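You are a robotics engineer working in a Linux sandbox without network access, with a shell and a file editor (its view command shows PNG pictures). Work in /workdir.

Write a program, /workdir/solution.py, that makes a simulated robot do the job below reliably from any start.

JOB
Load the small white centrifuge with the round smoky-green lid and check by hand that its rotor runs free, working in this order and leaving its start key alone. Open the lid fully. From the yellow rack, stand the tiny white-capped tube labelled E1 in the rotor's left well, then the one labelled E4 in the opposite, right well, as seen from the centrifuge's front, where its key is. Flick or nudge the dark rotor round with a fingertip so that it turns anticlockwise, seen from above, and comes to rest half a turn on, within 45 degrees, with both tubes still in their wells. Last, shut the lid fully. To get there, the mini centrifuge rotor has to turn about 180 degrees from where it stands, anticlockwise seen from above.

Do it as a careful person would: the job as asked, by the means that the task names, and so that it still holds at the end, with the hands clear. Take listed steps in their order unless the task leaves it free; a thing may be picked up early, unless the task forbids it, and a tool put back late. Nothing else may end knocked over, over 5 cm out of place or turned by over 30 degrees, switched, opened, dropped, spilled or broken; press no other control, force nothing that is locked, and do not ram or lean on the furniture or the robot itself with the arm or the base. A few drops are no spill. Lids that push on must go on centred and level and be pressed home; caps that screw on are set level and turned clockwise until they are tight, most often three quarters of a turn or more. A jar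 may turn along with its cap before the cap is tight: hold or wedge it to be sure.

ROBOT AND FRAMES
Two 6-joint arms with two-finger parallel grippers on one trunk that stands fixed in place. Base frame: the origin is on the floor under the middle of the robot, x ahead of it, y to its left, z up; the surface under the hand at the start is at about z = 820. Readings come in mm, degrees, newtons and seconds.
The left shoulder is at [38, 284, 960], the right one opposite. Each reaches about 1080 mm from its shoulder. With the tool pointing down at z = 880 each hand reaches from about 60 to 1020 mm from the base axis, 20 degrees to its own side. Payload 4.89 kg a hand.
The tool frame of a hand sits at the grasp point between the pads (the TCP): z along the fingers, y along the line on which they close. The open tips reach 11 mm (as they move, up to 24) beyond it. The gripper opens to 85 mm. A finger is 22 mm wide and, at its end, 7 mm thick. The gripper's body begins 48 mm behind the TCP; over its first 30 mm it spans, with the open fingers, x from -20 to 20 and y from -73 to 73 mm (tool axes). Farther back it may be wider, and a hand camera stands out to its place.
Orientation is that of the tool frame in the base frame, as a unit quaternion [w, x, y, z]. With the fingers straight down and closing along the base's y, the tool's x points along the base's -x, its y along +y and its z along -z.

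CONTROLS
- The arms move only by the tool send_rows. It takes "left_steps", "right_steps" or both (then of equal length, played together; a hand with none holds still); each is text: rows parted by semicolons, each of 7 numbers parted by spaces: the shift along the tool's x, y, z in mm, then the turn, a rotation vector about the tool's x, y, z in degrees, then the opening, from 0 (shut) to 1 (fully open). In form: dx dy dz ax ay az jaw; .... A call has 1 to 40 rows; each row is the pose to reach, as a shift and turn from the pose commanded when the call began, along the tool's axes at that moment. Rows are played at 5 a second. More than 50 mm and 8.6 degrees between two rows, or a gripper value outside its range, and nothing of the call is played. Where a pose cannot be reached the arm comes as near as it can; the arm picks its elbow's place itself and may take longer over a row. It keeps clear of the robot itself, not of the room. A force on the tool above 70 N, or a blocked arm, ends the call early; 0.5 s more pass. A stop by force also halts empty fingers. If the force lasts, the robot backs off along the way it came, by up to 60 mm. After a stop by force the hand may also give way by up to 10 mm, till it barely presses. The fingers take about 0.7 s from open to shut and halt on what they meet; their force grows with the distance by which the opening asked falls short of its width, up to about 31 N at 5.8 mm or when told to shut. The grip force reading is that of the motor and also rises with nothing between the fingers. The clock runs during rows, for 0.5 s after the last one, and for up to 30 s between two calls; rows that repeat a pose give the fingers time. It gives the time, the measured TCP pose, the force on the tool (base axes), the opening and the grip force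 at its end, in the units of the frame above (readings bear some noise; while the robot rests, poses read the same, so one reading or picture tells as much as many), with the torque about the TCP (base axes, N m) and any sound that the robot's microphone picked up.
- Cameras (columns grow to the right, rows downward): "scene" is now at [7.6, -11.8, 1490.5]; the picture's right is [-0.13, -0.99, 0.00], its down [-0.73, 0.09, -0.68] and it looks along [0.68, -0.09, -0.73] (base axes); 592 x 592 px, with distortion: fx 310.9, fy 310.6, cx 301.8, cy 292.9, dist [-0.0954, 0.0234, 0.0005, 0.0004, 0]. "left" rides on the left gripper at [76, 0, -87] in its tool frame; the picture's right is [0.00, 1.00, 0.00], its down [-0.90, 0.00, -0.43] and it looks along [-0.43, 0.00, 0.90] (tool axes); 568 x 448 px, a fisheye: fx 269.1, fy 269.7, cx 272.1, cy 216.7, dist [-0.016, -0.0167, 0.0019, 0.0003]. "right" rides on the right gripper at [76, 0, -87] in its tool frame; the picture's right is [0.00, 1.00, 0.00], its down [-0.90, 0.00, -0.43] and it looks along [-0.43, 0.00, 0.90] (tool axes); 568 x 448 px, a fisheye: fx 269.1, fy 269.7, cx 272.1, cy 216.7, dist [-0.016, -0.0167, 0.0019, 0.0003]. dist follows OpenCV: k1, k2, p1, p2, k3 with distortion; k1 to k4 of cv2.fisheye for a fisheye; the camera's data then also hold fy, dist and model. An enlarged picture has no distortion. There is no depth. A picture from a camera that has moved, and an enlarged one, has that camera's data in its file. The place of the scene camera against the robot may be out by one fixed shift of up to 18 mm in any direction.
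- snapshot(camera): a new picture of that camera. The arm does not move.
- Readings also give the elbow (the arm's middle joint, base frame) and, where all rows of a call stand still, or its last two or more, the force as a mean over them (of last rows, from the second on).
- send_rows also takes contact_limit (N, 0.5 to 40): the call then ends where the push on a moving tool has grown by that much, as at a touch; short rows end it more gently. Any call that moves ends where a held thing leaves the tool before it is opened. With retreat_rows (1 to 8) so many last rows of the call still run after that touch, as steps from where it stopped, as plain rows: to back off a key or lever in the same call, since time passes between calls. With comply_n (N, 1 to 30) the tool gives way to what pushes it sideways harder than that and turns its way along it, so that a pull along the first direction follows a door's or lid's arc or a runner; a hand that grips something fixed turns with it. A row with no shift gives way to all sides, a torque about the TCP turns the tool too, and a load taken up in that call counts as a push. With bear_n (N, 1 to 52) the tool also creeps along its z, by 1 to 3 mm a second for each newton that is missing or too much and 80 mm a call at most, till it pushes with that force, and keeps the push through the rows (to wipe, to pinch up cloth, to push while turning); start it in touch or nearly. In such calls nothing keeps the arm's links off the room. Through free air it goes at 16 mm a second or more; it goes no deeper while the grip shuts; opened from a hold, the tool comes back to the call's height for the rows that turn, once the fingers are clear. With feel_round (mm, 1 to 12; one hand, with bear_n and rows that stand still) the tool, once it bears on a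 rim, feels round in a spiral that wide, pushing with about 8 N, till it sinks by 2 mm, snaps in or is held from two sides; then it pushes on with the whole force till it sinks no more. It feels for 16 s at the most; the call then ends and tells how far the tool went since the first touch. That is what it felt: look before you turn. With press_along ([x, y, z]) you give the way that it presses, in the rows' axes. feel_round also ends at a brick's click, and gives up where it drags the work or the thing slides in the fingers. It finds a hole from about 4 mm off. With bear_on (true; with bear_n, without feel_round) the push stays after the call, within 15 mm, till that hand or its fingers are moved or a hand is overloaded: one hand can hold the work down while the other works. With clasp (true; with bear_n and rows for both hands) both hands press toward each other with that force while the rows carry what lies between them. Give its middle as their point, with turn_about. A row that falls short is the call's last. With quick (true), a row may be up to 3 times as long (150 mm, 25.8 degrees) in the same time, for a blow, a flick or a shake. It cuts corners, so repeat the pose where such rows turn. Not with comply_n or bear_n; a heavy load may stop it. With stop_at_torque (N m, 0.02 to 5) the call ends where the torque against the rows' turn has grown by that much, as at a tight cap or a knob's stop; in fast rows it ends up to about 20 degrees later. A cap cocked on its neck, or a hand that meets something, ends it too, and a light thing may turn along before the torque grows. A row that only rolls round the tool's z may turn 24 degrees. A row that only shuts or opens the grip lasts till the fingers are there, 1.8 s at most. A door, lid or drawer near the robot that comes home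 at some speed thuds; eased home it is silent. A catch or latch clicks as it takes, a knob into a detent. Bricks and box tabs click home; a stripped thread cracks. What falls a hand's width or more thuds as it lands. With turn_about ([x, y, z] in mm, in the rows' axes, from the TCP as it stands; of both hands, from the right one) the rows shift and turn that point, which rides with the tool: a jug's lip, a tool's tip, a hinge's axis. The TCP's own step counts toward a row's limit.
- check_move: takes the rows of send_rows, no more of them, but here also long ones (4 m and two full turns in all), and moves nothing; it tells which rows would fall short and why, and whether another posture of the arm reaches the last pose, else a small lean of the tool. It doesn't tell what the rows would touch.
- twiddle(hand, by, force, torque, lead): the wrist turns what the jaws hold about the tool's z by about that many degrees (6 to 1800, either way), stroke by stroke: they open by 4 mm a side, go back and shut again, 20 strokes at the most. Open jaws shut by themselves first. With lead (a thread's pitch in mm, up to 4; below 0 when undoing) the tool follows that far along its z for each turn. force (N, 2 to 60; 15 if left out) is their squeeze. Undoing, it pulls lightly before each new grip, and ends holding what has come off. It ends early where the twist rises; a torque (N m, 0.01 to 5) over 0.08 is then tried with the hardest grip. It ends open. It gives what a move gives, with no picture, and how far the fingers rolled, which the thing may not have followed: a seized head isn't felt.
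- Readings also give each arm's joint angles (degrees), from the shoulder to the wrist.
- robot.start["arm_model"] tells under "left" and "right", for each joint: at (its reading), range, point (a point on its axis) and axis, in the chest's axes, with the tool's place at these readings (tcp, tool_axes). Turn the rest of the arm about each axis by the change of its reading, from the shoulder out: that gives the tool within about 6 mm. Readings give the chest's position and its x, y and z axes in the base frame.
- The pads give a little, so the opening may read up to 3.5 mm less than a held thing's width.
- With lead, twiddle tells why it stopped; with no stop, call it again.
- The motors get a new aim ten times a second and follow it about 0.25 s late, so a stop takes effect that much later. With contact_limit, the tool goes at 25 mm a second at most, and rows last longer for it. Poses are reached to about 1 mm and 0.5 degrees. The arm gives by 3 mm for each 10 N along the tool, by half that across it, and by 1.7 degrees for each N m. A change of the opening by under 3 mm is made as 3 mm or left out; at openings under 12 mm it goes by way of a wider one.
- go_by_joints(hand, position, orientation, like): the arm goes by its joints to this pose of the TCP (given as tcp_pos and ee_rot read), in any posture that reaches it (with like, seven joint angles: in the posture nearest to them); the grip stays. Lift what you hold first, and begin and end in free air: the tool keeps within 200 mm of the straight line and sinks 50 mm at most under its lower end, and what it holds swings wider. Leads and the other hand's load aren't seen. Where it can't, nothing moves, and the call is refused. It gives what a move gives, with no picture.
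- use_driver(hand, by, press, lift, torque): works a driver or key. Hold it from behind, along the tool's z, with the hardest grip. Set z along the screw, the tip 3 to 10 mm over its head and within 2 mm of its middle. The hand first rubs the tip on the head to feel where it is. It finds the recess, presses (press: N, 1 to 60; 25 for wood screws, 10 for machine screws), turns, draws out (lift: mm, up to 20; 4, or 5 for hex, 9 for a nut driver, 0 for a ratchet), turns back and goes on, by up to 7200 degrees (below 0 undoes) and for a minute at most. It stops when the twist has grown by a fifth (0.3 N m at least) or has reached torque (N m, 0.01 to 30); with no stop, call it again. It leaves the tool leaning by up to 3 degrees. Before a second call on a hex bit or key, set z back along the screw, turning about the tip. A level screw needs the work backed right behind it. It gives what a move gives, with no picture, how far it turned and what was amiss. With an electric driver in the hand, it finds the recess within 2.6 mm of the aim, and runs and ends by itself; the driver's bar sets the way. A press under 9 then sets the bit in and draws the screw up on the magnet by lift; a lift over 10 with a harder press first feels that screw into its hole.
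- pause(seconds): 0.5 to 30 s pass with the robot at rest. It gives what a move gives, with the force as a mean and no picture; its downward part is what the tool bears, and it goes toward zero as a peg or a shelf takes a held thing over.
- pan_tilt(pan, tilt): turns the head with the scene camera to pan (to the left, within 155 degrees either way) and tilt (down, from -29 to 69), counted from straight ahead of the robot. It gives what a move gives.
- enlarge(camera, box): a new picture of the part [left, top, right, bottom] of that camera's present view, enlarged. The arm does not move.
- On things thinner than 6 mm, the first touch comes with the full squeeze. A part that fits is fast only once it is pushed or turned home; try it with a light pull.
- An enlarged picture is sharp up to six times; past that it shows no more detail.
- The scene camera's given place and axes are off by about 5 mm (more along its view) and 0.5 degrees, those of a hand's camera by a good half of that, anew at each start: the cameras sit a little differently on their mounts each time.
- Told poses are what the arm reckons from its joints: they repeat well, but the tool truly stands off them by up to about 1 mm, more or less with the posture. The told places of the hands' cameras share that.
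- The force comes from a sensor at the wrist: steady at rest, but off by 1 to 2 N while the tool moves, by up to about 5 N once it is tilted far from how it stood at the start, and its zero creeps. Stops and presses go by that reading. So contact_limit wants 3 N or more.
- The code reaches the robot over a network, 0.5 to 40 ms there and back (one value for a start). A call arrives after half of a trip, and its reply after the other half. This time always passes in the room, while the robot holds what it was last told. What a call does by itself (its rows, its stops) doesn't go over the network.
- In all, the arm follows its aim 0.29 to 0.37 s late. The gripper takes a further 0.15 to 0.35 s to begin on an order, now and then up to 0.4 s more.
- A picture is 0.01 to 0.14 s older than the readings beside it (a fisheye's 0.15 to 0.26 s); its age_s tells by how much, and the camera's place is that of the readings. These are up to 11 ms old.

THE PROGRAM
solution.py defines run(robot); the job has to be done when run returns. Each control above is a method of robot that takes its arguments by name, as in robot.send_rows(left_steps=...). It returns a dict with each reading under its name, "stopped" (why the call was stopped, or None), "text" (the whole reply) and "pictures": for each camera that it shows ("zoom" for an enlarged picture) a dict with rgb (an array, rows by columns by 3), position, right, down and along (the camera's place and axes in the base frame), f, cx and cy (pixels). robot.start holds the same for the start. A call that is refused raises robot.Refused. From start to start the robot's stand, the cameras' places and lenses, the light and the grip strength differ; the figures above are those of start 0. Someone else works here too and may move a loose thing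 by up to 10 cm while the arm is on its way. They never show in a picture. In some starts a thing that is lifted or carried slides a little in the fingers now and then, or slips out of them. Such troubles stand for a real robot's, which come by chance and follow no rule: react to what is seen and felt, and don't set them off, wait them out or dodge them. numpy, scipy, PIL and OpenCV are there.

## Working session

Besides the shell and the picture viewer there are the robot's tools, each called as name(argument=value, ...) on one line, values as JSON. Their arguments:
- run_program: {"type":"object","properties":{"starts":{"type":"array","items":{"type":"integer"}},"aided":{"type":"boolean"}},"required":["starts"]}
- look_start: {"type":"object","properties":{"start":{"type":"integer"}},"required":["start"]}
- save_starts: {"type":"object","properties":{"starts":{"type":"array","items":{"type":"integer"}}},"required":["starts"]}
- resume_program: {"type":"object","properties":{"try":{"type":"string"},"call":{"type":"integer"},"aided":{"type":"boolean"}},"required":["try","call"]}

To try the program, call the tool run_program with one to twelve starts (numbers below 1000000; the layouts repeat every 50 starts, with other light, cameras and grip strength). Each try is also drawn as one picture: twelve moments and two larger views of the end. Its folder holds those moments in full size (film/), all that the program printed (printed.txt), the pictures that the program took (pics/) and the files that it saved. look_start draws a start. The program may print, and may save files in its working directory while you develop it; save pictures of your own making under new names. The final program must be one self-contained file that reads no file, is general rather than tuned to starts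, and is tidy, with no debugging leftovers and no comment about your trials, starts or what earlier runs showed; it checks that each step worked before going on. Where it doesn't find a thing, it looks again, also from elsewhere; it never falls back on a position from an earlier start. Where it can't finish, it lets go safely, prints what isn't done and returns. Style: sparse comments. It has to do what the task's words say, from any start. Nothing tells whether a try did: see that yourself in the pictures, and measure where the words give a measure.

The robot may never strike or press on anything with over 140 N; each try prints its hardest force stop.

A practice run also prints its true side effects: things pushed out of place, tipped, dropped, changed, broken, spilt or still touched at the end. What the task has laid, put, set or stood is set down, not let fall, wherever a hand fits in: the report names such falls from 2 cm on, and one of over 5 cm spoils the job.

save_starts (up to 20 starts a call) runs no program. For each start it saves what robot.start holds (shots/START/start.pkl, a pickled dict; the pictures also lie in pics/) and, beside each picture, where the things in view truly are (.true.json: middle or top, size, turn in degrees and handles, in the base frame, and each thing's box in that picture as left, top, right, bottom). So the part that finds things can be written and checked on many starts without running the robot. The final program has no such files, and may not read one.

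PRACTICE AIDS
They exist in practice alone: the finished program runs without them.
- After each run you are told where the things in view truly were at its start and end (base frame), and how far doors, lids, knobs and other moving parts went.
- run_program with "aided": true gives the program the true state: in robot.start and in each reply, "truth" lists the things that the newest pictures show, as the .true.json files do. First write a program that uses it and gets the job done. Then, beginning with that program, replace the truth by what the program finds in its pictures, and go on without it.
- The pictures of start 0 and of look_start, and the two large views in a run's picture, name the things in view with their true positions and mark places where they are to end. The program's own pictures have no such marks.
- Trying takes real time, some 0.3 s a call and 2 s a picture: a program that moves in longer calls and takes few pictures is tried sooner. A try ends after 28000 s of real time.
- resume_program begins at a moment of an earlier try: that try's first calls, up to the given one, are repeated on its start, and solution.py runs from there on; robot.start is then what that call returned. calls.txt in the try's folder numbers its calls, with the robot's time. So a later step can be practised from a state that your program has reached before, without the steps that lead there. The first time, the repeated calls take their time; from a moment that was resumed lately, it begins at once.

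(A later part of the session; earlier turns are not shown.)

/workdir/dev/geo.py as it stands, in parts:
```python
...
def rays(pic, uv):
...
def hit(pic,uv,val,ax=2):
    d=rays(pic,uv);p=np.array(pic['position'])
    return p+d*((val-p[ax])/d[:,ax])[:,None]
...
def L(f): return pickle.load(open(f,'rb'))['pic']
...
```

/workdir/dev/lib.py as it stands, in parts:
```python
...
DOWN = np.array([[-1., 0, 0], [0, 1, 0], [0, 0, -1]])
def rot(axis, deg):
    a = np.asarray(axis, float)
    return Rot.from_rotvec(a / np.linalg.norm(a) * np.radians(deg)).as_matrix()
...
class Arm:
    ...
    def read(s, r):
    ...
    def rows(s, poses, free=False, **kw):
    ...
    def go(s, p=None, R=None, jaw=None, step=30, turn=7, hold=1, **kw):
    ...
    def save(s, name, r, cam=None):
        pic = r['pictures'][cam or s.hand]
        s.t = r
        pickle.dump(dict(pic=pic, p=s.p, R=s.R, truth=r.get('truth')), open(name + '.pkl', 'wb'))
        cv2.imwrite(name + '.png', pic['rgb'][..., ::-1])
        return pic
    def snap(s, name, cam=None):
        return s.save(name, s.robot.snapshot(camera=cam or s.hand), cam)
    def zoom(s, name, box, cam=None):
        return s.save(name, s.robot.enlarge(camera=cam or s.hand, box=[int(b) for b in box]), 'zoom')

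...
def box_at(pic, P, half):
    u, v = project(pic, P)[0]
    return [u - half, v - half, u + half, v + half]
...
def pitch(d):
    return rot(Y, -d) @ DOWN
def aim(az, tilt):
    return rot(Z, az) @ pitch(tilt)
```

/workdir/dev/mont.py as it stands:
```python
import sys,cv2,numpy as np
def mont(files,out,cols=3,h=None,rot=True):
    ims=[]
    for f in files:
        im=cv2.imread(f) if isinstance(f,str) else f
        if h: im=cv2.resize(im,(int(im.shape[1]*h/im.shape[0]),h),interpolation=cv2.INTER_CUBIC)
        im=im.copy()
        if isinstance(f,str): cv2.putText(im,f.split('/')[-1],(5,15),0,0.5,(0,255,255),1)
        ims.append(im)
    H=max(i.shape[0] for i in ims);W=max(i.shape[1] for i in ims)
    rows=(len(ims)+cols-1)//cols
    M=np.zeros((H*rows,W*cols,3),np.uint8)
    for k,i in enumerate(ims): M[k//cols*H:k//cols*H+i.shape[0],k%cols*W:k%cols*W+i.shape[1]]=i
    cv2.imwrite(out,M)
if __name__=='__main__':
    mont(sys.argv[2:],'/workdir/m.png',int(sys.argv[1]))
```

resume_program(try="runs/009_start0", call=116, aided=true)

```text
start 0: the program ran to its end; ended at 192 s after 29 calls; force stops 0; side effects: none; picture: runs/010_start0/film.png
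truly, at the start (base frame, mm): mini centrifuge lid middle [761.0, 50.0, 935.0], turned to -0.0 degrees (shut 0.0, open 100.0); micro tube middle [610.0, 91.0, 849.0], turned -84.0 degrees; micro tube middle [610.0, 29.0, 849.0], turned -104.0 degrees; sample tube middle [616.0, 242.0, 879.0], turned -100.0 degrees; sample tube middle [616.0, 271.0, 879.0], turned -92.0 degrees; sample tube middle [616.0, 300.0, 879.0], turned -75.0 degrees; sample tube middle [616.0, 329.0, 879.0], turned -74.0 degrees; sample tube middle [645.0, 329.0, 879.0], turned -102.0 degrees; sample tube middle [616.0, 358.0, 879.0], turned -115.0 degrees; sample tube middle [645.0, 358.0, 879.0], turned -101.0 degrees; block heater power switch middle [694.0, 236.0, 866.0], turned to -7.0 degrees (shut -7.0, open 7.0); tube rack middle [630.0, 300.0, 847.0], turned -90.0 degrees; block heater setpoint dial middle [691.0, 292.0, 862.0], turned to 0.0 degrees (shut 0.0, open 270.0); micro tube rack middle [620.0, 60.0, 831.0], turned -90.0 degrees; lab bottle middle [950.0, 191.0, 1206.0], turned -71.0 degrees; lab bottle middle [949.0, 290.0, 1206.0], turned -89.0 degrees
truly, at the end (base frame, mm): mini centrifuge lid middle [797.0, 50.0, 999.0], turned to 52.6 degrees (shut 0.0, open 100.0); micro tube middle [765.0, 17.0, 897.0], turned 95.0 degrees; mini centrifuge left well top [766.0, 17.0, 872.0], turned 88.0 degrees; micro tube middle [768.0, 84.0, 897.0], turned 75.0 degrees; mini centrifuge right well top [768.0, 85.0, 872.0], turned 88.0 degrees; mini centrifuge rotor middle [767.0, 51.0, 876.0], turned to 178.8 degrees (shut 0.0, open 360.0); lab spoon middle [595.0, -282.0, 822.0], turned -90.0 degrees; mini centrifuge start key middle [665.0, 87.0, 847.0], slid to -0.0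 (shut 0.0, open 2.0); mini centrifuge middle [759.0, 51.0, 874.0], turned -91.0 degrees; beaker middle [700.0, -300.0, 857.0], turned -90.0 degrees; micro tube rack middle [620.0, 60.0, 831.0], turned -90.0 degrees; test weight middle [730.0, -100.0, 843.0], turned 180.0 degrees; lab timer add key middle [648.0, -394.0, 843.0], slid to -0.0 (shut 0.0, open 2.0); block heater power switch middle [694.0, 236.0, 866.0], turned to -7.0 degrees (shut -7.0, open 7.0); sample tube middle [616.0, 242.0, 879.0], turned -100.0 degrees; reagent bottle middle [937.0, 69.0, 1190.0], turned -82.0 degrees
truly, parts that move: mini centrifuge lid turns from 0 (shut) to 100 (open) degrees: -0 at the start, -0 to 100 on the way, 52.6 at the end; block heater power switch turns from -7 (shut) to 7 (open) degrees: -7 at the start, -7 to -7 on the way, -7 at the end; block heater setpoint dial turns from 0 (shut) to 270 (open) degrees: 0 at the start, 0 to 0 on the way, 0 at the end; mini centrifuge rotor turns from 0 (shut) to 360 (open) degrees: 0.3 at the start, 0.3 to 178.8 on the way, 178.8 at the end; mini centrifuge start key slides from 0 (shut) to 2 (open) mm: -0 at the start, -0 to -0 on the way, -0 at the end; lab timer add key slides from 0 (shut) to 2 (open) mm: -0 at the start, -0 to -0 on the way, -0 at the end
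872.0, 923.0]}
   T mini centrifuge right well {'top': [768.0, 85.0, 872.0], 'yaw': 88.0}
   T mini centrifuge rotor {'centre': [767.0, 51.0, 876.0], 'pivot': [767.0, 51.0, 870.0], 'now': 178.8}
   T mini centrifuge {'centre': [759.0, 51.0, 874.0], 'yaw': -91.0, 'tilt': 0, 'foot_top_z': [820.0, 928.0]}
   T mini centrifuge start key {'centre': [665.0, 87.0, 847.0], 'now': -0.0}
   T micro tube rack {'centre': [620.0, 60.0, 831.0], 'yaw': -90.0, 'tilt': 0, 'foot_top_z': [820.0, 842.0]}
[[-0.78 -0.13  0.62]
 [-0.54  0.64 -0.54]
 [-0.32 -0.75 -0.57]] [ 870.12  104.89 1057.18] [0.11 0.77 0.63]
l 10 want [ 832.4  156.3 1107.7] err [-0.45  0.65  0.72] ang [0.2  0.05 0.15] f [1.2 1.2 1.3] None open 0.0 22.7 stop None t 176.1 []
l 16 want [ 875.6  118.4 1067.8] err [-3.57  3.07  3.25] ang [ 0.18 -0.08  0.21] f [0.5 1.1 1. ] None open 0.0 22.6 stop stopped in row 16 (left hand): the force on the tool changed by as much as was asked; the commanded pose now lies on the row's line, as far along as the tool got t 179.8 []
   T mini centrifuge lid {'centre': [862.0, 50.0, 1012.0], 'pivot': [845.0, 50.0, 932.0], 'now': 100.0}
l 6 want [ 853.5  118.4 1070.2] err [ 0.05  0.77 -0.01] ang [ 0.18 -0.08  0.21] f [1.4 1.2 1.6] [1.6, 1.53, 1.4] open 0.0 22.8 stop None t 181.9 []
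   T mini centrifuge lid {'centre': [853.0, 50.0, 1013.0], 'pivot': [845.0, 50.0, 932.0], 'now': 93.7}
l 7 want [ 820.3  118.4 1066.6] err [-0.12 -0.03  0.46] ang [ 0.32 -0.02  0.22] f [1.4 1.2 1.3] [1.46, 1.59, 1.23] open 0.0 22.8 stop None t 184.3 []
   T mini centrifuge lid {'centre': [830.0, 50.0, 1012.0], 'pivot': [845.0, 50.0, 932.0], 'now': 77.3}
l 7 want [ 789.2  118.4 1054.6] err [0.17 0.47 0.09] ang [ 0.32 -0.02  0.22] f [1.3 1.  1.3] [1.37, 1.38, 1.14] open 0.0 23.2 stop None t 186.8 []
   T mini centrifuge lid {'centre': [808.0, 50.0, 1005.0], 'pivot': [845.0, 50.0, 932.0], 'now': 60.9}
l 5 want [ 774.2  118.4 1045. ] err [0.06 0.07 0.8 ] ang [ 0.32 -0.02  0.22] f [1.4 1.2 0.9] [1.34, 1.22, 0.95] open 0.0 22.6 stop None t 188.6 []
   T mini centrifuge lid {'centre': [797.0, 50.0, 999.0], 'pivot': [845.0, 50.0, 932.0], 'now': 52.6}
l 3 want [ 774.2  148.4 1065. ] err [-0.24  0.17  0.5 ] ang [0.16 0.1  0.25] f [0.9 1.  0.9] None open 0.0 23.0 stop None t 189.9 []
l 9 want [ 680.   50. 1060.] err [-0.9  0.3  0.5] ang [ 0.03  0.09 -0.11] f [-1.2  0.9 -0.2] None open 85.1 0.0 stop None t 192.3 []
   T mini centrifuge lid {'centre': [797.0, 50.0, 999.0], 'pivot': [845.0, 50.0, 932.0], 'now': 52.6}
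```

```bash
cd /workdir/runs/010_start0; grep -v "rack\|key\|well" printed.txt | cut -c1-200 | head -24; python3 ../../dev/mont.py 3 n92a.png n.png k0.png k0s.png k90.png k52.png k.png; tail -16 calls.txt
```

```text
l 10 want [767.   50.7 990. ] err [0.1 0.7 0.3] ang [-0.11 -0.23  0.  ] f [-0.1  0.   0. ] None open 0.0 22.8 stop None t 155.1 []
l 19 want [783.4  77.  984. ] err [0.27 0.81 0.1 ] ang [-0.06  0.1   0.15] f [-0.2 -0.2  0.4] None open 0.0 23.0 stop None t 159.5 []
l 3 want [783.4  77.  924. ] err [0.57 0.71 0.  ] ang [-0.06  0.1   0.15] f [-0.3  0.1  0.7] None open 0.0 22.8 stop None t 160.8 []
l 5 want [783.4  77.  914. ] err [0.57 0.61 0.5 ] ang [-0.06  0.1   0.15] f [0.1 0.4 0.6] None open 0.0 22.7 stop None t 162.4 []
   T micro tube {'centre': [734.0, 50.0, 897.0], 'yaw': 9.0, 'tilt': 0, 'foot_top_z': [872.0, 923.0]}
   T micro tube {'centre': [801.0, 51.0, 897.0], 'yaw': -12.0, 'tilt': 0, 'foot_top_z': [872.0, 923.0]}
   T mini centrifuge rotor {'centre': [767.0, 51.0, 876.0], 'pivot': [767.0, 51.0, 870.0], 'now': 92.4}
l 11 want [755.9  79.6 914. ] err [-0.09  0.16  0.1 ] ang [-0.04 -0.25  0.03] f [0.4 0.2 0.2] None open 0.0 22.6 stop None t 165.3 []
   T micro tube {'centre': [744.0, 26.0, 897.0], 'yaw': 54.0, 'tilt': 0, 'foot_top_z': [872.0, 923.0]}
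   T micro tube {'centre': [790.0, 75.0, 897.0], 'yaw': 34.0, 'tilt': 0, 'foot_top_z': [872.0, 923.0]}
   T mini centrifuge rotor {'centre': [767.0, 51.0, 876.0], 'pivot': [767.0, 51.0, 870.0], 'now': 137.9}
l 15 want [739.6  65.3 914. ] err [ 0.47 -0.05 -0.1 ] ang [ 0.17 -0.28 -0.13] f [-0.2  0.6  0.5] None open 0.0 23.2 stop None t 169.0 []
   T micro tube {'centre': [765.0, 17.0, 897.0], 'yaw': 95.0, 'tilt': 0, 'foot_top_z': [872.0, 923.0]}
   T micro tube {'centre': [768.0, 84.0, 897.0], 'yaw': 75.0, 'tilt': 0, 'foot_top_z': [872.0, 923.0]}
   T mini centrifuge rotor {'centre': [767.0, 51.0, 876.0], 'pivot': [767.0, 51.0, 870.0], 'now': 178.8}
l 2 want [740.7  67.1 914. ] err [ 0.39  0.27 -0.3 ] ang [ 0.16 -0.28 -0.05] f [-0.4  0.1  0.5] None open 0.0 22.7 stop None t 170.1 []
l 4 want [740.7  67.1 984. ] err [ 0.49  0.17 -0.2 ] ang [ 0.16 -0.28 -0.05] f [0.1 0.3 0. ] None open 0.0 22.5 stop None t 171.6 []
l 6 want [ 767.    50.7 1000. ] err [0.2 0.6 0.1] ang [-0.   -0.23 -0.  ] f [-0.4  0.1  0.1] None open 0.0 23.1 stop None t 173.4 []
   T mini centrifuge lid {'centre': [862.0, 50.0, 1012.0], 'pivot': [845.0, 50.0, 932.0], 'now': 100.0}
   T micro tube {'centre': [765.0, 17.0, 897.0], 'yaw': 95.0, 'tilt': 0, 'foot_top_z': [872.0, 923.0]}
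   T micro tube {'centre': [768.0, 84.0, 897.0], 'yaw': 75.0, 'tilt': 0, 'foot_top_z': [872.0, 923.0]}
   T mini centrifuge rotor {'centre': [767.0, 51.0, 876.0], 'pivot': [767.0, 51.0, 870.0], 'now': 178.8}
   T mini centrifuge {'centre': [759.0, 51.0, 874.0], 'yaw': -91.0, 'tilt': 0, 'foot_top_z': [820.0, 928.0]}
[[-0.78 -0.13  0.62]
130 173.4 s snapshot
131 176.1 s send_rows
132 179.8 s send_rows
133 179.9 s snapshot
134 179.9 s snapshot
135 181.9 s send_rows
136 181.9 s snapshot
137 184.3 s send_rows
138 184.3 s snapshot
139 186.8 s send_rows
140 186.8 s snapshot
141 188.6 s send_rows
142 188.6 s snapshot
143 189.9 s send_rows
144 192.3 s send_rows
145 192.3 s snapshot
```

View /workdir/m.png

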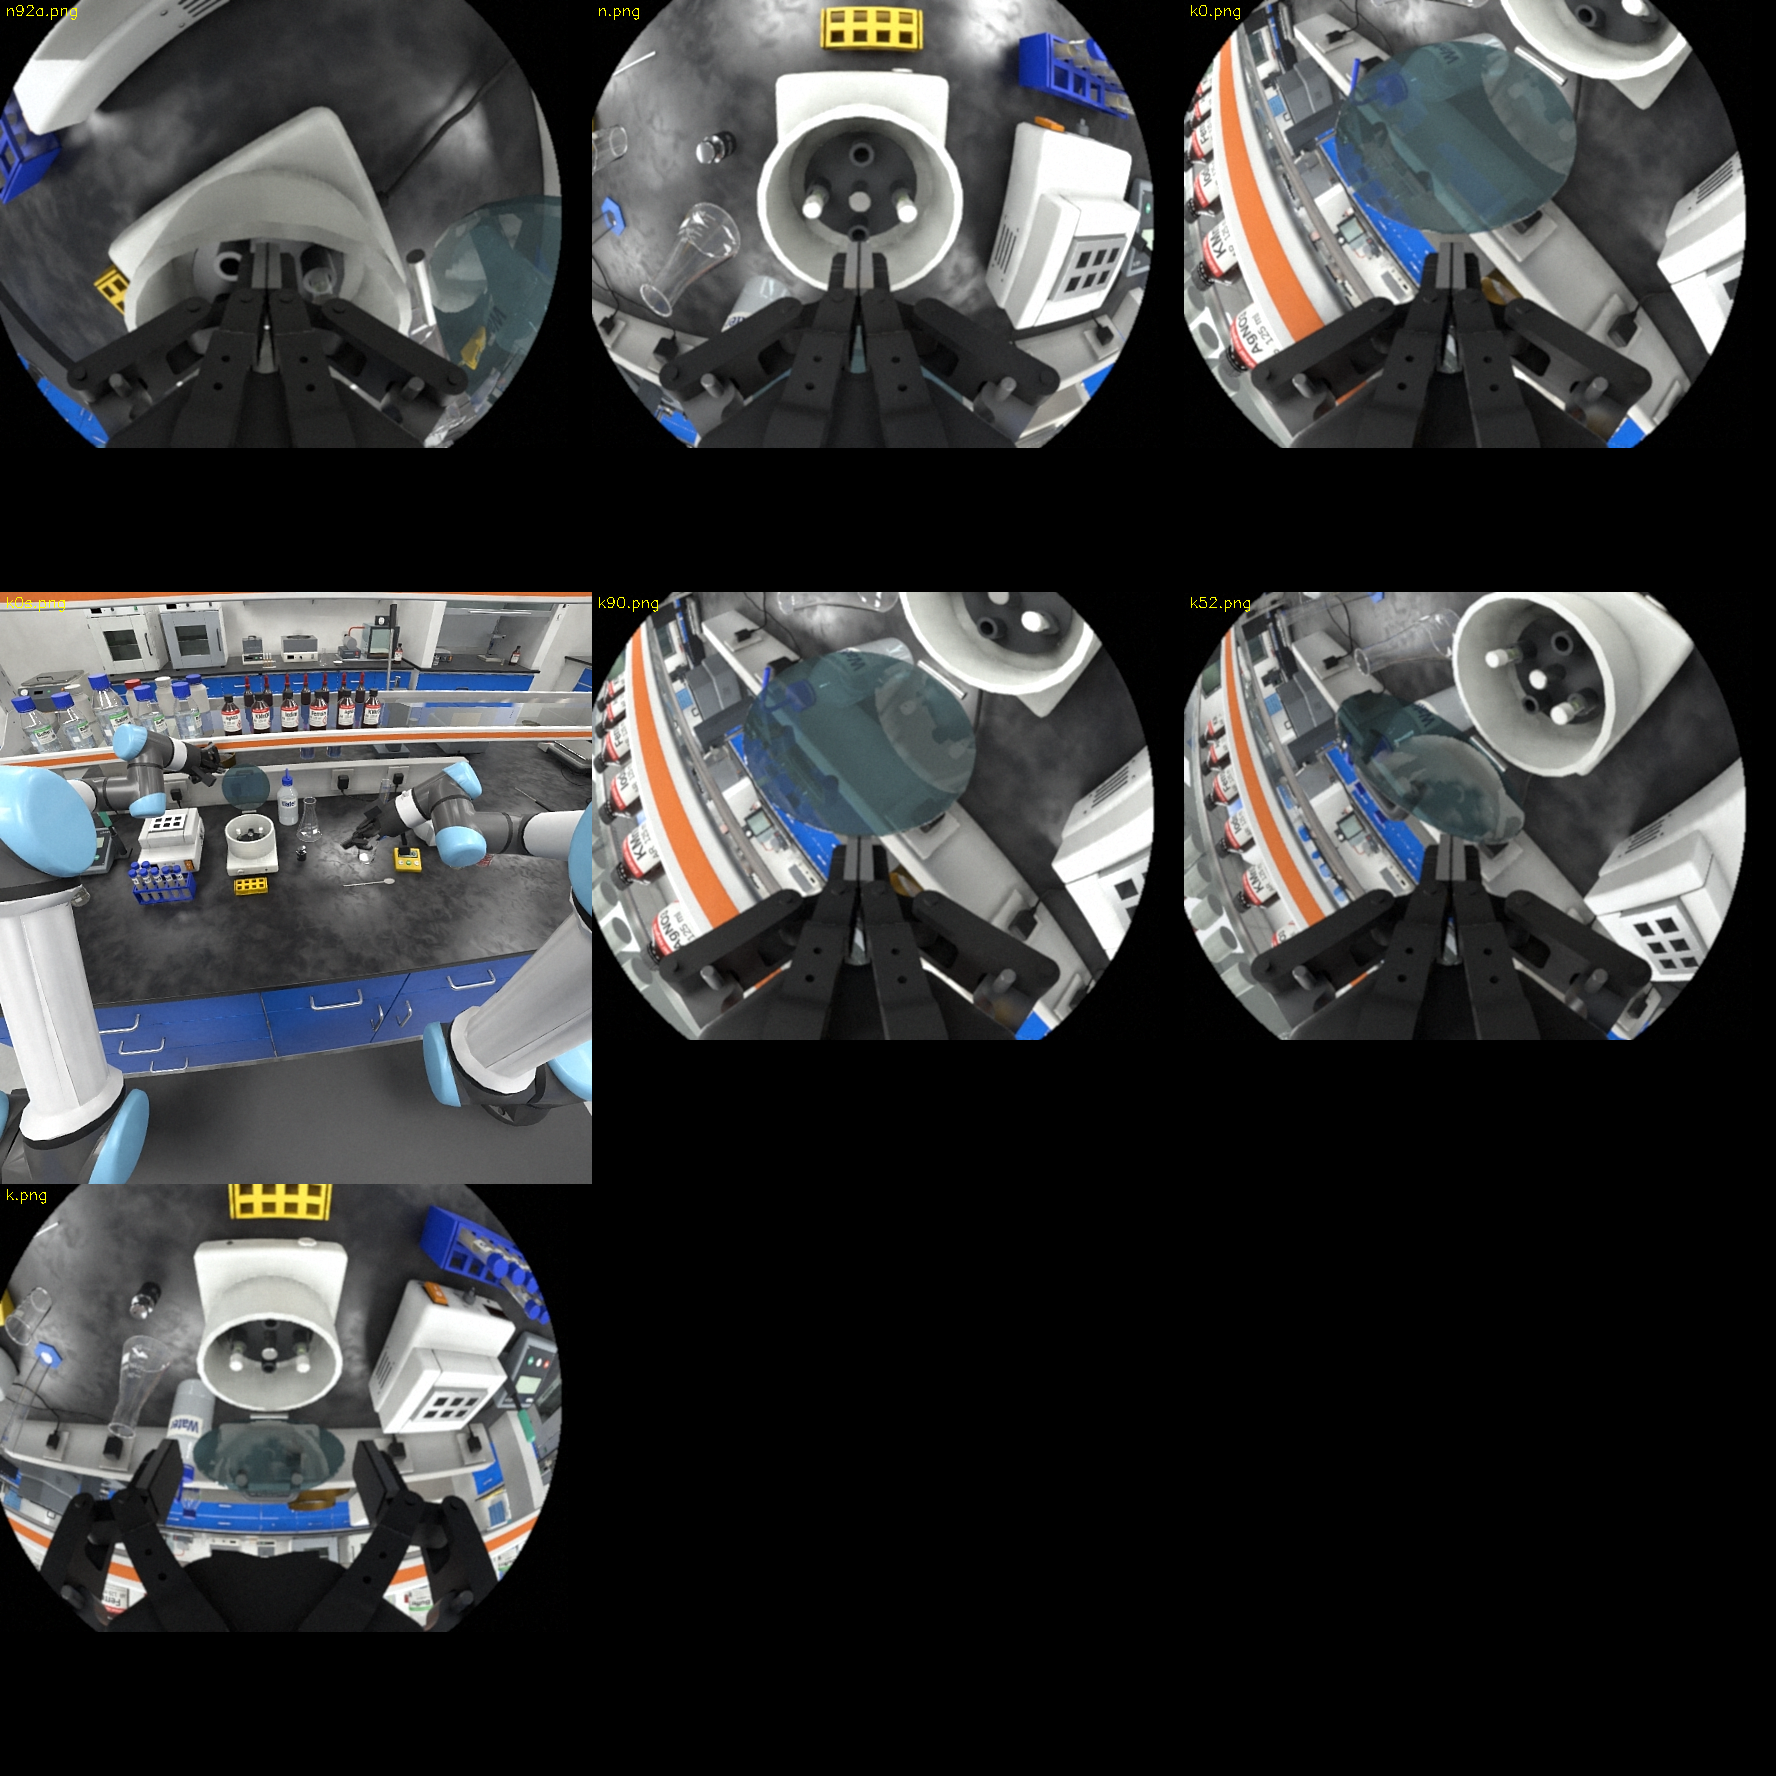

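```bash
cd /workdir/dev; python3 -c "
from geo import *
from scipy.optimize import least_squares
pics=[L('../runs/010_start0/k0.pkl'),L('../runs/010_start0/k52.pkl'),L('../runs/010_start0/k90.pkl'),L('../runs/007_start0/p0.pkl'),L('../runs/007_start0/p100.pkl'),L('../runs/010_start0/k0s.pkl')]
res={0:[],1:[]}
for p in pics:
    im=p['rgb'].astype(float)
    m=((im[...,0]>140)&(im[...,0]>1.5*im[...,1])&(im[...,1]>1.5*im[...,2])).astype(np.uint8)
    n,lab,st,_=cv2.connectedComponentsWithStats(m)
    keep=np.isin(lab,[i for i in range(1,n) if st[i,4]>400])
    v,u=np.nonzero(keep)
    d=rays(p,np.c_[u,v]);ang=np.degrees(np.arctan2(d[:,2],d[:,0]))
    lo,hi=np.percentile(ang,[2,98]) 
    if p['model']=='radial': ang=ang[ang<-10];lo,hi=np.percentile(ang,[2,98])
    print(p['position'],lo,hi)
    res[0].append((p['position'],lo));res[1].append((p['position'],hi))
for k in res:
    A=[];b=[]
    for p,a in res[k]:
        n=np.array([-np.sin(np.radians(a)),np.cos(np.radians(a))]);A.append(n);b.append(n@p[[0,2]])
    x=np.linalg.lstsq(np.array(A),np.array(b),rcond=None)[0];print(x,np.array(A)@x-b)
p=pics[0]
for x in (870,):
    print(hit(p,[(30,180),(40,172),(68,162),(84,158),(92,155)],x,0))
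"

```

```text
[ 759.4  126.8 1095.8] 15.518537901656291 22.20167318496411
[ 661.3  123.4 1071.2] 15.180976917830812 18.57917094343147
[ 740.8  124.1 1095.3] 13.649786339936831 19.515581169611842
[619.8  48.9 983.1] 29.973480862941948 31.944854347537586
[ 738.4   49.7 1020.6] 38.67755053265364 41.82408184128169
[   7.6  -11.8 1490.5] -22.219473912589386 -21.119585308894354
[ 880.49 1131.59] [ 2.08  0.88  2.3  -1.61 -2.15 -2.17]
[ 886.53 1148.9 ] [ 1.12  1.89  1.84 -0.44 -3.17 -1.96]
[[ 870.    -14.65 1154.75]
 [ 870.    -14.28 1145.47]
 [ 870.     -4.57 1123.81]
 [ 870.      1.24 1113.09]
 [ 870.      3.12 1107.77]]
```

```bash
cd /workdir/dev; cat > e7.py <<'EOF'
class Stop(Exception): pass
def run(robot):
    try: job(robot)
    except Stop as e: print('STOP', e)
def job(robot):
    a = Arm(robot, 'left'); o = Arm(robot, 'right')
    T = {}
    def note(r):
        tubes = []
        for t in r.get('truth') or []:
            if t['name'] == 'micro tube': tubes.append(t)
            T[t['name'].replace('mini centrifuge ', '')] = t
        T['tubes'] = tubes
        print('  TT', {k: (T[k].get('centre'), T[k].get('now', T[k].get('yaw'))) for k in ('lid', 'mini centrifuge', 'rotor', 'micro tube rack') if k in T}, [(t['centre'], t['tilt']) for t in tubes])
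    def look(name, P, half, arm=a, cam=None):
        pic = dict(robot.start['pictures'][cam or arm.hand])
        if cam is None:
            R = arm.R; pic.update(position=arm.p + R @ [76, 0, -87], right=R[:, 1], down=R @ [-.9018, 0, -.4321], along=R @ [-.4321, 0, .9018])
        else: pic = T['scene']
        b = np.array(box_at(pic, P, half)); h, w = pic['rgb'].shape[:2]
        b[[0, 2]] += max(0, -b[0]) - max(0, b[2] - w); b[[1, 3]] += max(0, -b[1]) - max(0, b[3] - h)
        arm.zoom(name, b, cam); note(arm.t)
    def must(r):
        if r['stopped']: raise Stop(r['stopped'])
    note(robot.start)
    a.go([430, 330, 1200]); o.go([430, -330, 1200])
    robot.pan_tilt(pan=0, tilt=42)
    T['scene'] = a.snap('scene', 'scene'); note(a.t)
    def frame():
        l = T['lid']; ax = np.array(l['axis']); yaw = np.degrees(np.arctan2(-ax[0], ax[1]))
        return np.array(l['pivot']), yaw
    H, yaw = frame()
    look('scene_z', H + [-130, 0, -40], 65, cam='scene')
    for k, az in enumerate((0, 60, -60)):
        H, yaw = frame()
        a.go(H + [-95, 0, 100], aim(az, 0))
        look('shut%d' % k, H + [-90, 0, -25], 140)
    rack = np.mean([t['centre'] for t in T['tubes']], 0) if len(T['tubes']) == 2 else H + [-233, 10, -83]
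    a.go([rack[0], rack[1], 1030], aim(-60, 0))
    for k, az in enumerate((-60, 60, 0)):
        a.go([rack[0] + 10, rack[1], 945], aim(az, 0))
        look('rack%d' % k, rack + [5, 0, 0], 100)
    a.go(rack + [-40, 0, 70], pitch(25))
    look('label', rack, 85)
    a.go(rack + [-40, 0, 200], DOWN)
    a.go(H + [-240, 130, 200], pitch(30))
    a.snap('pre'); note(a.t)
    H, yaw = frame(); W = rot(Z, yaw)
    Ro = aim(65 + yaw, 45)
    po = H + W @ [-162, -26, -67] - 24 * Ro[:, 2] + 8 * Z
    o.go(po + [-60, -90, 130], aim(30, 20), jaw=0)
    must(o.go(po + [0, -10, 25], Ro))
    o.go(po - 10 * Z, Ro, step=3, contact_limit=4)
    f0 = o.f
    print('touch', o.p - po)
    o.go(o.cp - 11 * Z, step=2, hold=3)
    print('PRESS', o.f - f0)
    p0 = H + W @ [-125, 0, 30]; R0 = aim(yaw, 55)
    a.go(p0 - 50 * R0[:, 2], R0)
    look('handle', H + W @ [-118, 0, 15], 110)
    must(a.go(p0, R0, step=15, contact_limit=6))
    fa = a.f
    a.go(jaw=0, hold=4)
    def at(t):
        Q = W @ rot(Y, t) @ W.T
        return H + Q @ (p0 - H), Q @ R0
    peak = 0
    for t in np.arange(1, 10, .4):
        r = a.rows([(*at(t), 0)])
        F = np.linalg.norm(a.f - fa); o.read(r); print('   PULL %.1f' % t, a.f - fa, o.f - f0, o.p - po)
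        peak = max(peak, F)
        if F < 0.5 * peak and peak > 5: break
        if F > 45: raise Stop('too hard')
    print('CATCH', peak)
    a.rows([(*at(t), 0) for t in np.linspace(t, 12, 4)[1:]])
    a.snap('crack'); note(a.t)
    if T['lid']['now'] < 5:
        a.rows([(*at(t), 0) for t in np.linspace(12, 0, 10)[1:]]); raise Stop('lid shut')
    must(a.rows([(*at(t), 0) for t in np.linspace(12, 55, 13)[1:]]))
    o.go(o.cp + [0, -5, 40], free=True); o.go([450, -330, 1100], aim(30, 20))
    a.go(jaw=1, hold=3)
    a.go(a.cp + 35 * Z)
    R = aim(yaw, 75)
    def up(t): return H + W @ (rot(Y, t) @ np.array([-135, 0, 0]) - 3 * X) - 24 * R[:, 2]
    a.go(H + W @ [-150, 0, 150], aim(yaw, 25))
    a.go(up(45) - 40 * W[:, 0], R, jaw=0)
    a.snap('half'); note(a.t); print('HALF', T['lid']['now'])
    a.go(up(45), R)
    must(a.rows([(up(t), R, 0) for t in np.linspace(45, 96, 18)[1:]]))
    a.rows([(up(t), R, 0) for t in np.linspace(96, 103, 12)[1:]], contact_limit=3)
    a.go(a.cp - 60 * W[:, 0])
    a.snap('open'); note(a.t); print('OPEN', T['lid']['now'])
    H, yaw = frame(); W = rot(Z, yaw)
    C = H + W @ [-78, 0, -932]
    a.go(C + [-40, 0, 1030], DOWN, jaw=1)
    for k, az in enumerate((60, -60, 0)):
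        a.go(C + [0, 0, 985], aim(az, 0))
        look('rotor%d' % k, C + 890 * Z, 85)
    a.snap('wide'); note(a.t)
    tubes = sorted([t['centre'] for t in T['tubes']], key=lambda c: -c[1])
    if len(tubes) < 2: tubes = [rack + 31 * Y, rack - 31 * Y]
    for k, name in enumerate(('left well', 'right well')):
        t = np.array([*tubes[k][:2], 0.])
        a.go(t + 1000 * Z, DOWN, jaw=0.4)
        for _ in range(3):
            a.go(t + 915 * Z)
            look('cap%d' % k, t + 860 * Z, 60)
            near = min(T['tubes'], key=lambda u: np.linalg.norm(np.array(u['centre'][:2]) - t[:2]), default=None)
            if near is None: raise Stop('tube gone')
            t2 = np.array([*near['centre'][:2], 0.])
            if np.linalg.norm(t2 - t) < 1.5: break
            print('MOVED'); t = t2
        must(a.go(t + 879 * Z, step=10))
        a.go(jaw=0, hold=4)
        look('grip%d' % k, t + 855 * Z, 55)
        w = np.array([*T[name]['top'][:2], 0.])
        for p, st in ((t + 910 * Z, 10), (t + 1000 * Z, 30), (w + 1000 * Z, 30)):
            r = a.go(p, step=st)
            if r['stopped']:
                robot.pause(seconds=2); a.snap('slip'); note(a.t); a.snap('slip_s', 'scene'); raise Stop(r['stopped'])
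        look('high%d' % k, C + 900 * Z, 85)
        w = np.array([*T[name]['top'][:2], 0.])
        a.go(w + 955 * Z)
        look('hover%d' % k, w + 905 * Z, 60)
        for d in ([0, 0], [1, 0], [-1, 0], [0, 1], [0, -1], [2, 0], [-2, 0], [1, 1], [-1, -1], [1, -1], [-1, 1]):
            a.go(w + [*d, 955])
            r = a.go(w + [*d, 922], step=2, contact_limit=3)
            print('INSERT', d, a.p[2])
            if a.p[2] < 935: break
            look('miss%d' % k, w + 905 * Z, 60)
        else: raise Stop('no insertion')
        a.go(jaw=0.25, hold=3)
        a.go(w + 985 * Z)
        a.go(C + 985 * Z, jaw=1)
        look('loaded%d' % k, C + 895 * Z, 85)
    C = np.array([*T['rotor']['centre'][:2], 0])
    def fin(phi, z, rad=31):
        return C + rot(Z, phi) @ X * rad + (z + 24) * Z, aim(phi - 180, 0), 0
    for k, w in enumerate((180, 90)):
        now = T['rotor']['now']; w0 = w + yaw + now - 90 * k; w1 = w + yaw + 90
        a.go(*fin(w0 - 34, 960))
        must(a.go(*fin(w0 - 34, 905)))
        must(a.go(*fin(w0 - 34, 890), step=3, contact_limit=3))
        must(a.rows([fin(p, 890) for p in np.linspace(w0 - 34, w1 - 28, 24)[1:]]))
        a.go(*fin(w1 - 32, 890))
        a.go(*fin(w1 - 32, 960))
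        a.go(C + 985 * Z, DOWN, jaw=1)
        look('turned%d' % k, C + 895 * Z, 85)
    H, yaw = frame(); W = rot(Z, yaw)
    beta = 75
    def edge(t): return H + W @ rot(Y, t) @ (np.array([-82., 0, 3]) + 71 * (rot(Z, -beta) @ -X))
    Q = W @ rot(Y, 100); u = Q @ (rot(Z, -beta) @ -X); n = Q @ Z
    z = (-u + n) / 2 ** .5; x = -(u + n) / 2 ** .5
    R = np.c_[x, np.cross(z, x), z]
    def hook(t): return edge(t) - x * 16 + z * (16 - 24)
    a.go(C + [-30, 60, 1040], DOWN, jaw=0)
    must(a.go(hook(100) - 70 * z, R))
    a.snap('hook0'); note(a.t)
    must(a.go(hook(100), R, step=5, contact_limit=4))
    must(a.rows([(hook(t), R, 0) for t in np.linspace(100, 54, 16)[1:]], contact_limit=8))
    a.go(a.cp + W @ [0, 30, 15])
    a.go(H + W @ [-150, 40, 160], aim(yaw, 20), jaw=1)
    a.go(H + W @ [-110, 0, 170], aim(yaw, 10), jaw=1)
    a.snap('half2'); note(a.t); print('HALF2', T['lid']['now'])
    p0 = H + W @ [-125, 0, 30]; R0 = aim(yaw, 55)
    p, R = at(55)
    a.go(p - 35 * R[:, 2], R)
    a.snap('half3'); note(a.t)
    must(a.go(p, R, step=10, contact_limit=5))
    a.go(jaw=0, hold=4)
    must(a.rows([(*at(t), 0) for t in np.linspace(55, 8, 14)[1:]]))
    fa = a.f
    for t in np.arange(7, -8, -1.):
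        r = a.rows([(*at(t), 0)]); print('   PUSH %.1f' % t, a.f - fa, a.p - p0)
        if np.linalg.norm(a.f - fa) > 32: break
    a.rows([(*at(0), 0)] * 2)
    a.go(jaw=1, hold=3)
    a.go(p0 - 50 * R0[:, 2], R0)
    a.snap('end0'); note(a.t)
    a.go(H + [-95, 0, 100], DOWN)
    look('end', H + [-90, 0, -25], 140)
    a.go([500, 250, 1150])
EOF
cat lib.py e7.py > ../solution.py
```

```text
(no output)
```

run_program(starts=[1,2], aided=true)

```text
start 1: the program ran to its end; ended at 45 s after 30 calls; force stops 0; side effects: minifuge is still touched; picture: runs/011_start1/film.png
truly, at the start (base frame, mm): mini centrifuge lid middle [661.0, 0.0, 935.0], turned to -0.0 degrees (shut 0.0, open 100.0); micro tube middle [510.0, 41.0, 849.0], turned -84.0 degrees; micro tube middle [510.0, -21.0, 849.0], turned -104.0 degrees; sample tube middle [516.0, 250.0, 879.0], turned -75.0 degrees; sample tube middle [516.0, 221.0, 879.0], turned -92.0 degrees; sample tube middle [516.0, 279.0, 879.0], turned -74.0 degrees; sample tube middle [516.0, 192.0, 879.0], turned -100.0 degrees; sample tube middle [545.0, 279.0, 879.0], turned -102.0 degrees; sample tube middle [516.0, 308.0, 879.0], turned -115.0 degrees; sample tube middle [545.0, 308.0, 879.0], turned -101.0 degrees; lab bottle middle [849.0, 240.0, 1206.0], turned -89.0 degrees; block heater setpoint dial middle [591.0, 242.0, 862.0], turned to 0.0 degrees (shut 0.0, open 270.0); block heater power switch middle [594.0, 186.0, 866.0], turned to -7.0 degrees (shut -7.0, open 7.0); tube rack middle [530.0, 250.0, 847.0], turned -90.0 degrees; lab bottle middle [850.0, 141.0, 1206.0], turned -71.0 degrees; lab bottle middle [858.0, 346.0, 1223.0], turned -104.0 degrees
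truly, at the end (base frame, mm): mini centrifuge lid middle [661.0, 0.0, 935.0], turned to -0.0 degrees (shut 0.0, open 100.0); micro tube middle [510.0, 41.0, 849.0], turned -84.0 degrees; micro tube middle [510.0, -21.0, 849.0], turned -104.0 degrees; mini centrifuge right well top [665.0, -34.0, 872.0], turned -90.0 degrees; mini centrifuge rotor middle [665.0, 0.0, 876.0], turned to 0.0 degrees (shut 0.0, open 360.0); mini centrifuge start key middle [563.0, 35.0, 847.0], slid to -0.0 (shut 0.0, open 2.0); micro tube rack middle [520.0, 10.0, 831.0], turned -90.0 degrees; mini centrifuge middle [658.0, 0.0, 874.0], turned -90.0 degrees; test weight middle [630.0, -150.0, 843.0], turned 180.0 degrees; conical flask middle [740.0, -190.0, 890.0], turned -90.0 degrees; block heater power switch middle [594.0, 186.0, 866.0], turned to -7.0 degrees (shut -7.0, open 7.0); sample tube middle [516.0, 192.0, 879.0], turned -100.0 degrees; sample tube middle [516.0, 221.0, 879.0], turned -92.0 degrees; block heater setpoint dial middle [591.0, 242.0, 862.0], turned to 0.0 degrees (shut 0.0, open 270.0); wash bottle middle [840.0, -130.0, 901.0], turned -90.0 degrees; sample tube middle [516.0, 250.0, 879.0], turned -75.0 degrees
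truly, parts that move: mini centrifuge lid turns from 0 (shut) to 100 (open) degrees: -0 at the start, -0 to -0 on the way, -0 at the end; block heater setpoint dial turns from 0 (shut) to 270 (open) degrees: 0 at the start, 0 to 0 on the way, 0 at the end; block heater power switch turns from -7 (shut) to 7 (open) degrees: -7 at the start, -7 to -7 on the way, -7 at the end; lab timer add key slides from 0 (shut) to 2 (open) mm: -0 at the start, -0 to -0 on the way, -0 at the end; lab timer start key slides from 0 (shut) to 2 (open) mm: -0 at the start, -0 to -0 on the way, -0 at the end; mini centrifuge start key slides from 0 (shut) to 2 (open) mm: -0 at the start, -0 to -0 on the way, -0 at the end; mini centrifuge rotor turns from 0 (shut) to 360 (open) degrees: 0 at the start, 0 to 0 on the way, 0 at the end
 ([520.0, 10.0, 831.0], -90.0)} [([510.0, 41.0, 849.0], 0), ([510.0, -21.0, 849.0], 0)]
l 5 want [470.  10. 919.] err [-0.5  0.6 -0.2] ang [-0.14  0.18  0.09] f [ 1.4 -0.6  0.4] None open 85.1 0.2 stop None t 27.7 []
  TT {'lid': ([661.0, 0.0, 935.0], -0.0), 'mini centrifuge': ([658.0, 0.0, 874.0], -90.0), 'micro tube rack': ([520.0, 10.0, 831.0], -90.0)} [([510.0, 41.0, 849.0], 0), ([510.0, -21.0, 849.0], 0)]
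l 6 want [ 470.   10. 1049.] err [-0.7  0.5  0.2] ang [0.34 0.   0.11] f [-0.1 -0.4 -0.1] None open 85.1 0.1 stop None t 29.6 []
l 6 want [ 503.  130. 1132.] err [-0.6  0.4  0.1] ang [ 0.03 -0.02 -0.11] f [ 1.3 -0.9  0.7] None open 85.1 0.1 stop None t 31.4 []
  TT {'lid': ([661.0, 0.0, 935.0], -0.0), 'mini centrifuge': ([658.0, 0.0, 874.0], -90.0), 'micro tube rack': ([520.0, 10.0, 831.0], -90.0)} [([510.0, 41.0, 849.0], 0), ([510.0, -21.0, 849.0], 0)]
r 11 want [ 513.8 -131.4 1020. ] err [-0.43  0.18  0.53] ang [ 0.11  0.11 -0.07] f [-0.2  0.2  0.5] None open 0.0 31.2 stop None t 34.2 []
r 8 want [573.8 -51.4 915. ] err [-0.03  0.28  0.03] ang [ 0.06  0.3  -0.08] f [-1.1  0.  -0.4] None open 0.0 31.8 stop None t 36.4 []
r 14 want [573.8 -41.4 880. ] err [-0.53 -1.92  9.33] ang [ 0.06  0.3  -0.08] f [-1.1  0.7 -0.3] None open 0.0 31.3 stop stopped in row 12 (right hand): the force on the tool changed by as much as was asked; the commanded pose now lies on the row's line, as far along as the tool got t 39.4 []
touch [-0.53 -1.92 -0.67]
r 9 want [573.3 -43.3 878.3] err [-0.2 -0.3 10.8] ang [ 0.74 -0.69 -0.04] f [-3.4  1.4 24.8] [-3.26, 1.3, 24.7] open 0.0 30.6 stop None t 41.8 []
PRESS [-2.3  0.7 25.1]
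l 8 want [577.    0.  990.7] err [-1.14 -0.1   0.12] ang [ 0.11  0.23 -0.2 ] f [1.5 1.3 1.3] None open 85.1 0.2 stop None t 44.0 []
  TT {'lid': ([661.0, 0.0, 935.0], -0.0), 'mini centrifuge': ([658.0, 0.0, 874.0], -90.0), 'rotor': ([665.0, 0.0, 876.0], 0.0), 'micro tube rack': ([520.0, 10.0, 831.0], -90.0)} [([510.0, 41.0, 849.0], 0), ([510.0, -21.0, 849.0], 0)]
l 5 want [618.   0. 962.] err [-37.8  -0.   26.6] ang [-0.15  0.08 -0.46] f [1.3 0.2 1.4] None open 85.1 0.1 stop stopped in row 2 (left hand): the force on the tool changed by as much as was asked (hand on the other arm); the commanded pose now lies on the row's line, as far along as the tool got t 45.2 []
STOP stopped in row 2 (left hand): the force on the tool changed by as much as was asked (hand on the other arm); the commanded pose now lies on the row's line, as far along as the tool got

start 2: the program ran to its end; ended at 45 s after 30 calls; force stops 0; side effects: none; picture: runs/011_start2/film.png
truly, at the start (base frame, mm): mini centrifuge lid middle [761.0, 0.0, 935.0], turned to -0.0 degrees (shut 0.0, open 100.0); micro tube middle [610.0, 41.0, 849.0], turned -84.0 degrees; micro tube middle [610.0, -21.0, 849.0], turned -104.0 degrees; sample tube middle [616.0, 192.0, 879.0], turned -100.0 degrees; sample tube middle [616.0, 221.0, 879.0], turned -92.0 degrees; sample tube middle [616.0, 250.0, 879.0], turned -75.0 degrees; sample tube middle [616.0, 279.0, 879.0], turned -74.0 degrees; sample tube middle [616.0, 308.0, 879.0], turned -115.0 degrees; sample tube middle [645.0, 279.0, 879.0], turned -102.0 degrees; sample tube middle [645.0, 308.0, 879.0], turned -101.0 degrees; tube rack middle [630.0, 250.0, 847.0], turned -90.0 degrees
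truly, at the end (base frame, mm): mini centrifuge lid middle [761.0, 0.0, 935.0], turned to -0.0 degrees (shut 0.0, open 100.0); micro tube middle [610.0, 41.0, 849.0], turned -84.0 degrees; micro tube middle [610.0, -21.0, 849.0], turned -104.0 degrees; mini centrifuge right well top [765.0, -34.0, 872.0], turned -90.0 degrees; mini centrifuge rotor middle [765.0, 0.0, 876.0], turned to 0.0 degrees (shut 0.0, open 360.0); mini centrifuge start key middle [663.0, 35.0, 847.0], slid to -0.0 (shut 0.0, open 2.0); micro tube rack middle [620.0, 10.0, 831.0], turned -90.0 degrees; mini centrifuge middle [758.0, 0.0, 874.0], turned -90.0 degrees; test weight middle [730.0, -150.0, 843.0], turned 180.0 degrees; conical flask middle [840.0, -190.0, 890.0], turned -90.0 degrees; block heater power switch middle [694.0, 186.0, 866.0], turned to -7.0 degrees (shut -7.0, open 7.0); sample tube middle [616.0, 192.0, 879.0], turned -100.0 degrees; sample tube middle [616.0, 221.0, 879.0], turned -92.0 degrees; block heater setpoint dial middle [691.0, 242.0, 862.0], turned to 0.0 degrees (shut 0.0, open 270.0); sample tube middle [616.0, 250.0, 879.0], turned -75.0 degrees; wash bottle middle [940.0, -130.0, 901.0], turned -90.0 degrees
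truly, parts that move: mini centrifuge lid turns from 0 (shut) to 100 (open) degrees: -0 at the start, -0 to -0 on the way, -0 at the end; block heater setpoint dial turns from 0 (shut) to 270 (open) degrees: 0 at the start, 0 to 0 on the way, 0 at the end; block heater power switch turns from -7 (shut) to 7 (open) degrees: -7 at the start, -7 to -7 on the way, -7 at the end; lab timer add key slides from 0 (shut) to 2 (open) mm: -0 at the start, -0 to -0 on the way, -0 at the end; lab timer start key slides from 0 (shut) to 2 (open) mm: -0 at the start, -0 to -0 on the way, -0 at the end; mini centrifuge start key slides from 0 (shut) to 2 (open) mm: -0 at the start, -0 to -0 on the way, -0 at the end; mini centrifuge rotor turns from 0 (shut) to 360 (open) degrees: 0 at the start, 0 to 0 on the way, 0 at the end
: ([620.0, 10.0, 831.0], -90.0)} [([610.0, 41.0, 849.0], 0), ([610.0, -21.0, 849.0], 0)]
l 5 want [570.  10. 919.] err [0.3 0.3 0.3] ang [-0.2  -0.07 -0.16] f [ 0.3  1.5 -0.4] None open 85.3 0.1 stop None t 28.0 []
  TT {'lid': ([761.0, 0.0, 935.0], -0.0), 'mini centrifuge': ([758.0, 0.0, 874.0], -90.0), 'micro tube rack': ([620.0, 10.0, 831.0], -90.0)} [([610.0, 41.0, 849.0], 0), ([610.0, -21.0, 849.0], 0)]
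l 6 want [ 570.   10. 1049.] err [0.2 0.2 0.6] ang [-0.23 -0.11 -0.11] f [-1.3  0.  -0.1] None open 85.3 0.1 stop None t 29.8 []
l 6 want [ 603.  130. 1132.] err [-0.5  0.9 -0.1] ang [-0.08  0.09 -0.14] f [ 0.1  1.  -0.6] None open 85.3 0.0 stop None t 31.6 []
  TT {'lid': ([761.0, 0.0, 935.0], -0.0), 'mini centrifuge': ([758.0, 0.0, 874.0], -90.0), 'micro tube rack': ([620.0, 10.0, 831.0], -90.0)} [([610.0, 41.0, 849.0], 0), ([610.0, -21.0, 849.0], 0)]
r 12 want [ 613.8 -131.4 1020. ] err [-0.23 -0.02 -0.37] ang [-0.17  0.15  0.12] f [ 0.  -0.3  0.5] None open 0.0 36.0 stop None t 34.7 []
r 8 want [673.8 -51.4 915. ] err [-0.43 -0.22 -0.27] ang [ 0.03 -0.02  0.07] f [0.4 0.4 0.8] None open 0.0 35.5 stop None t 36.9 []
r 14 want [673.8 -41.4 880. ] err [-0.03 -3.22  9.93] ang [-0.03  0.07  0.1 ] f [0.6 0.7 0.9] None open 0.0 35.4 stop stopped in row 12 (right hand): the force on the tool changed by as much as was asked; the commanded pose now lies on the row's line, as far along as the tool got t 39.7 []
touch [-0.03 -3.22 -0.07]
r 9 want [673.8 -44.6 878.9] err [-0.2 -0.3 10.9] ang [ 0.77 -0.54  0.03] f [-1.9  1.5 23.9] [-2.03, 1.26, 23.99] open 0.0 35.4 stop None t 42.1 []
PRESS [-2.5  0.8 23. ]
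l 8 want [677.    0.  990.7] err [-0.84 -0.5   0.52] ang [ 0.    0.08 -0.26] f [ 1.5  2.  -0.5] None open 85.3 0.0 stop None t 44.3 []
  TT {'lid': ([761.0, 0.0, 935.0], -0.0), 'mini centrifuge': ([758.0, 0.0, 874.0], -90.0), 'rotor': ([765.0, 0.0, 876.0], 0.0), 'micro tube rack': ([620.0, 10.0, 831.0], -90.0)} [([610.0, 41.0, 849.0], 0), ([610.0, -21.0, 849.0], 0)]
l 5 want [718.   0. 962.] err [-37.3  -0.3  25.5] ang [-0.04  0.23 -0.41] f [ 1.4  2.2 -0.5] None open 85.3 0.0 stop stopped in row 2 (left hand): the force on the tool changed by as much as was asked (hand on the other arm); the commanded pose now lies on the row's line, as far along as the tool got t 45.5 []
STOP stopped in row 2 (left hand): the force on the tool changed by as much as was asked (hand on the other arm); the commanded pose now lies on the row's line, as far along as the tool got
```

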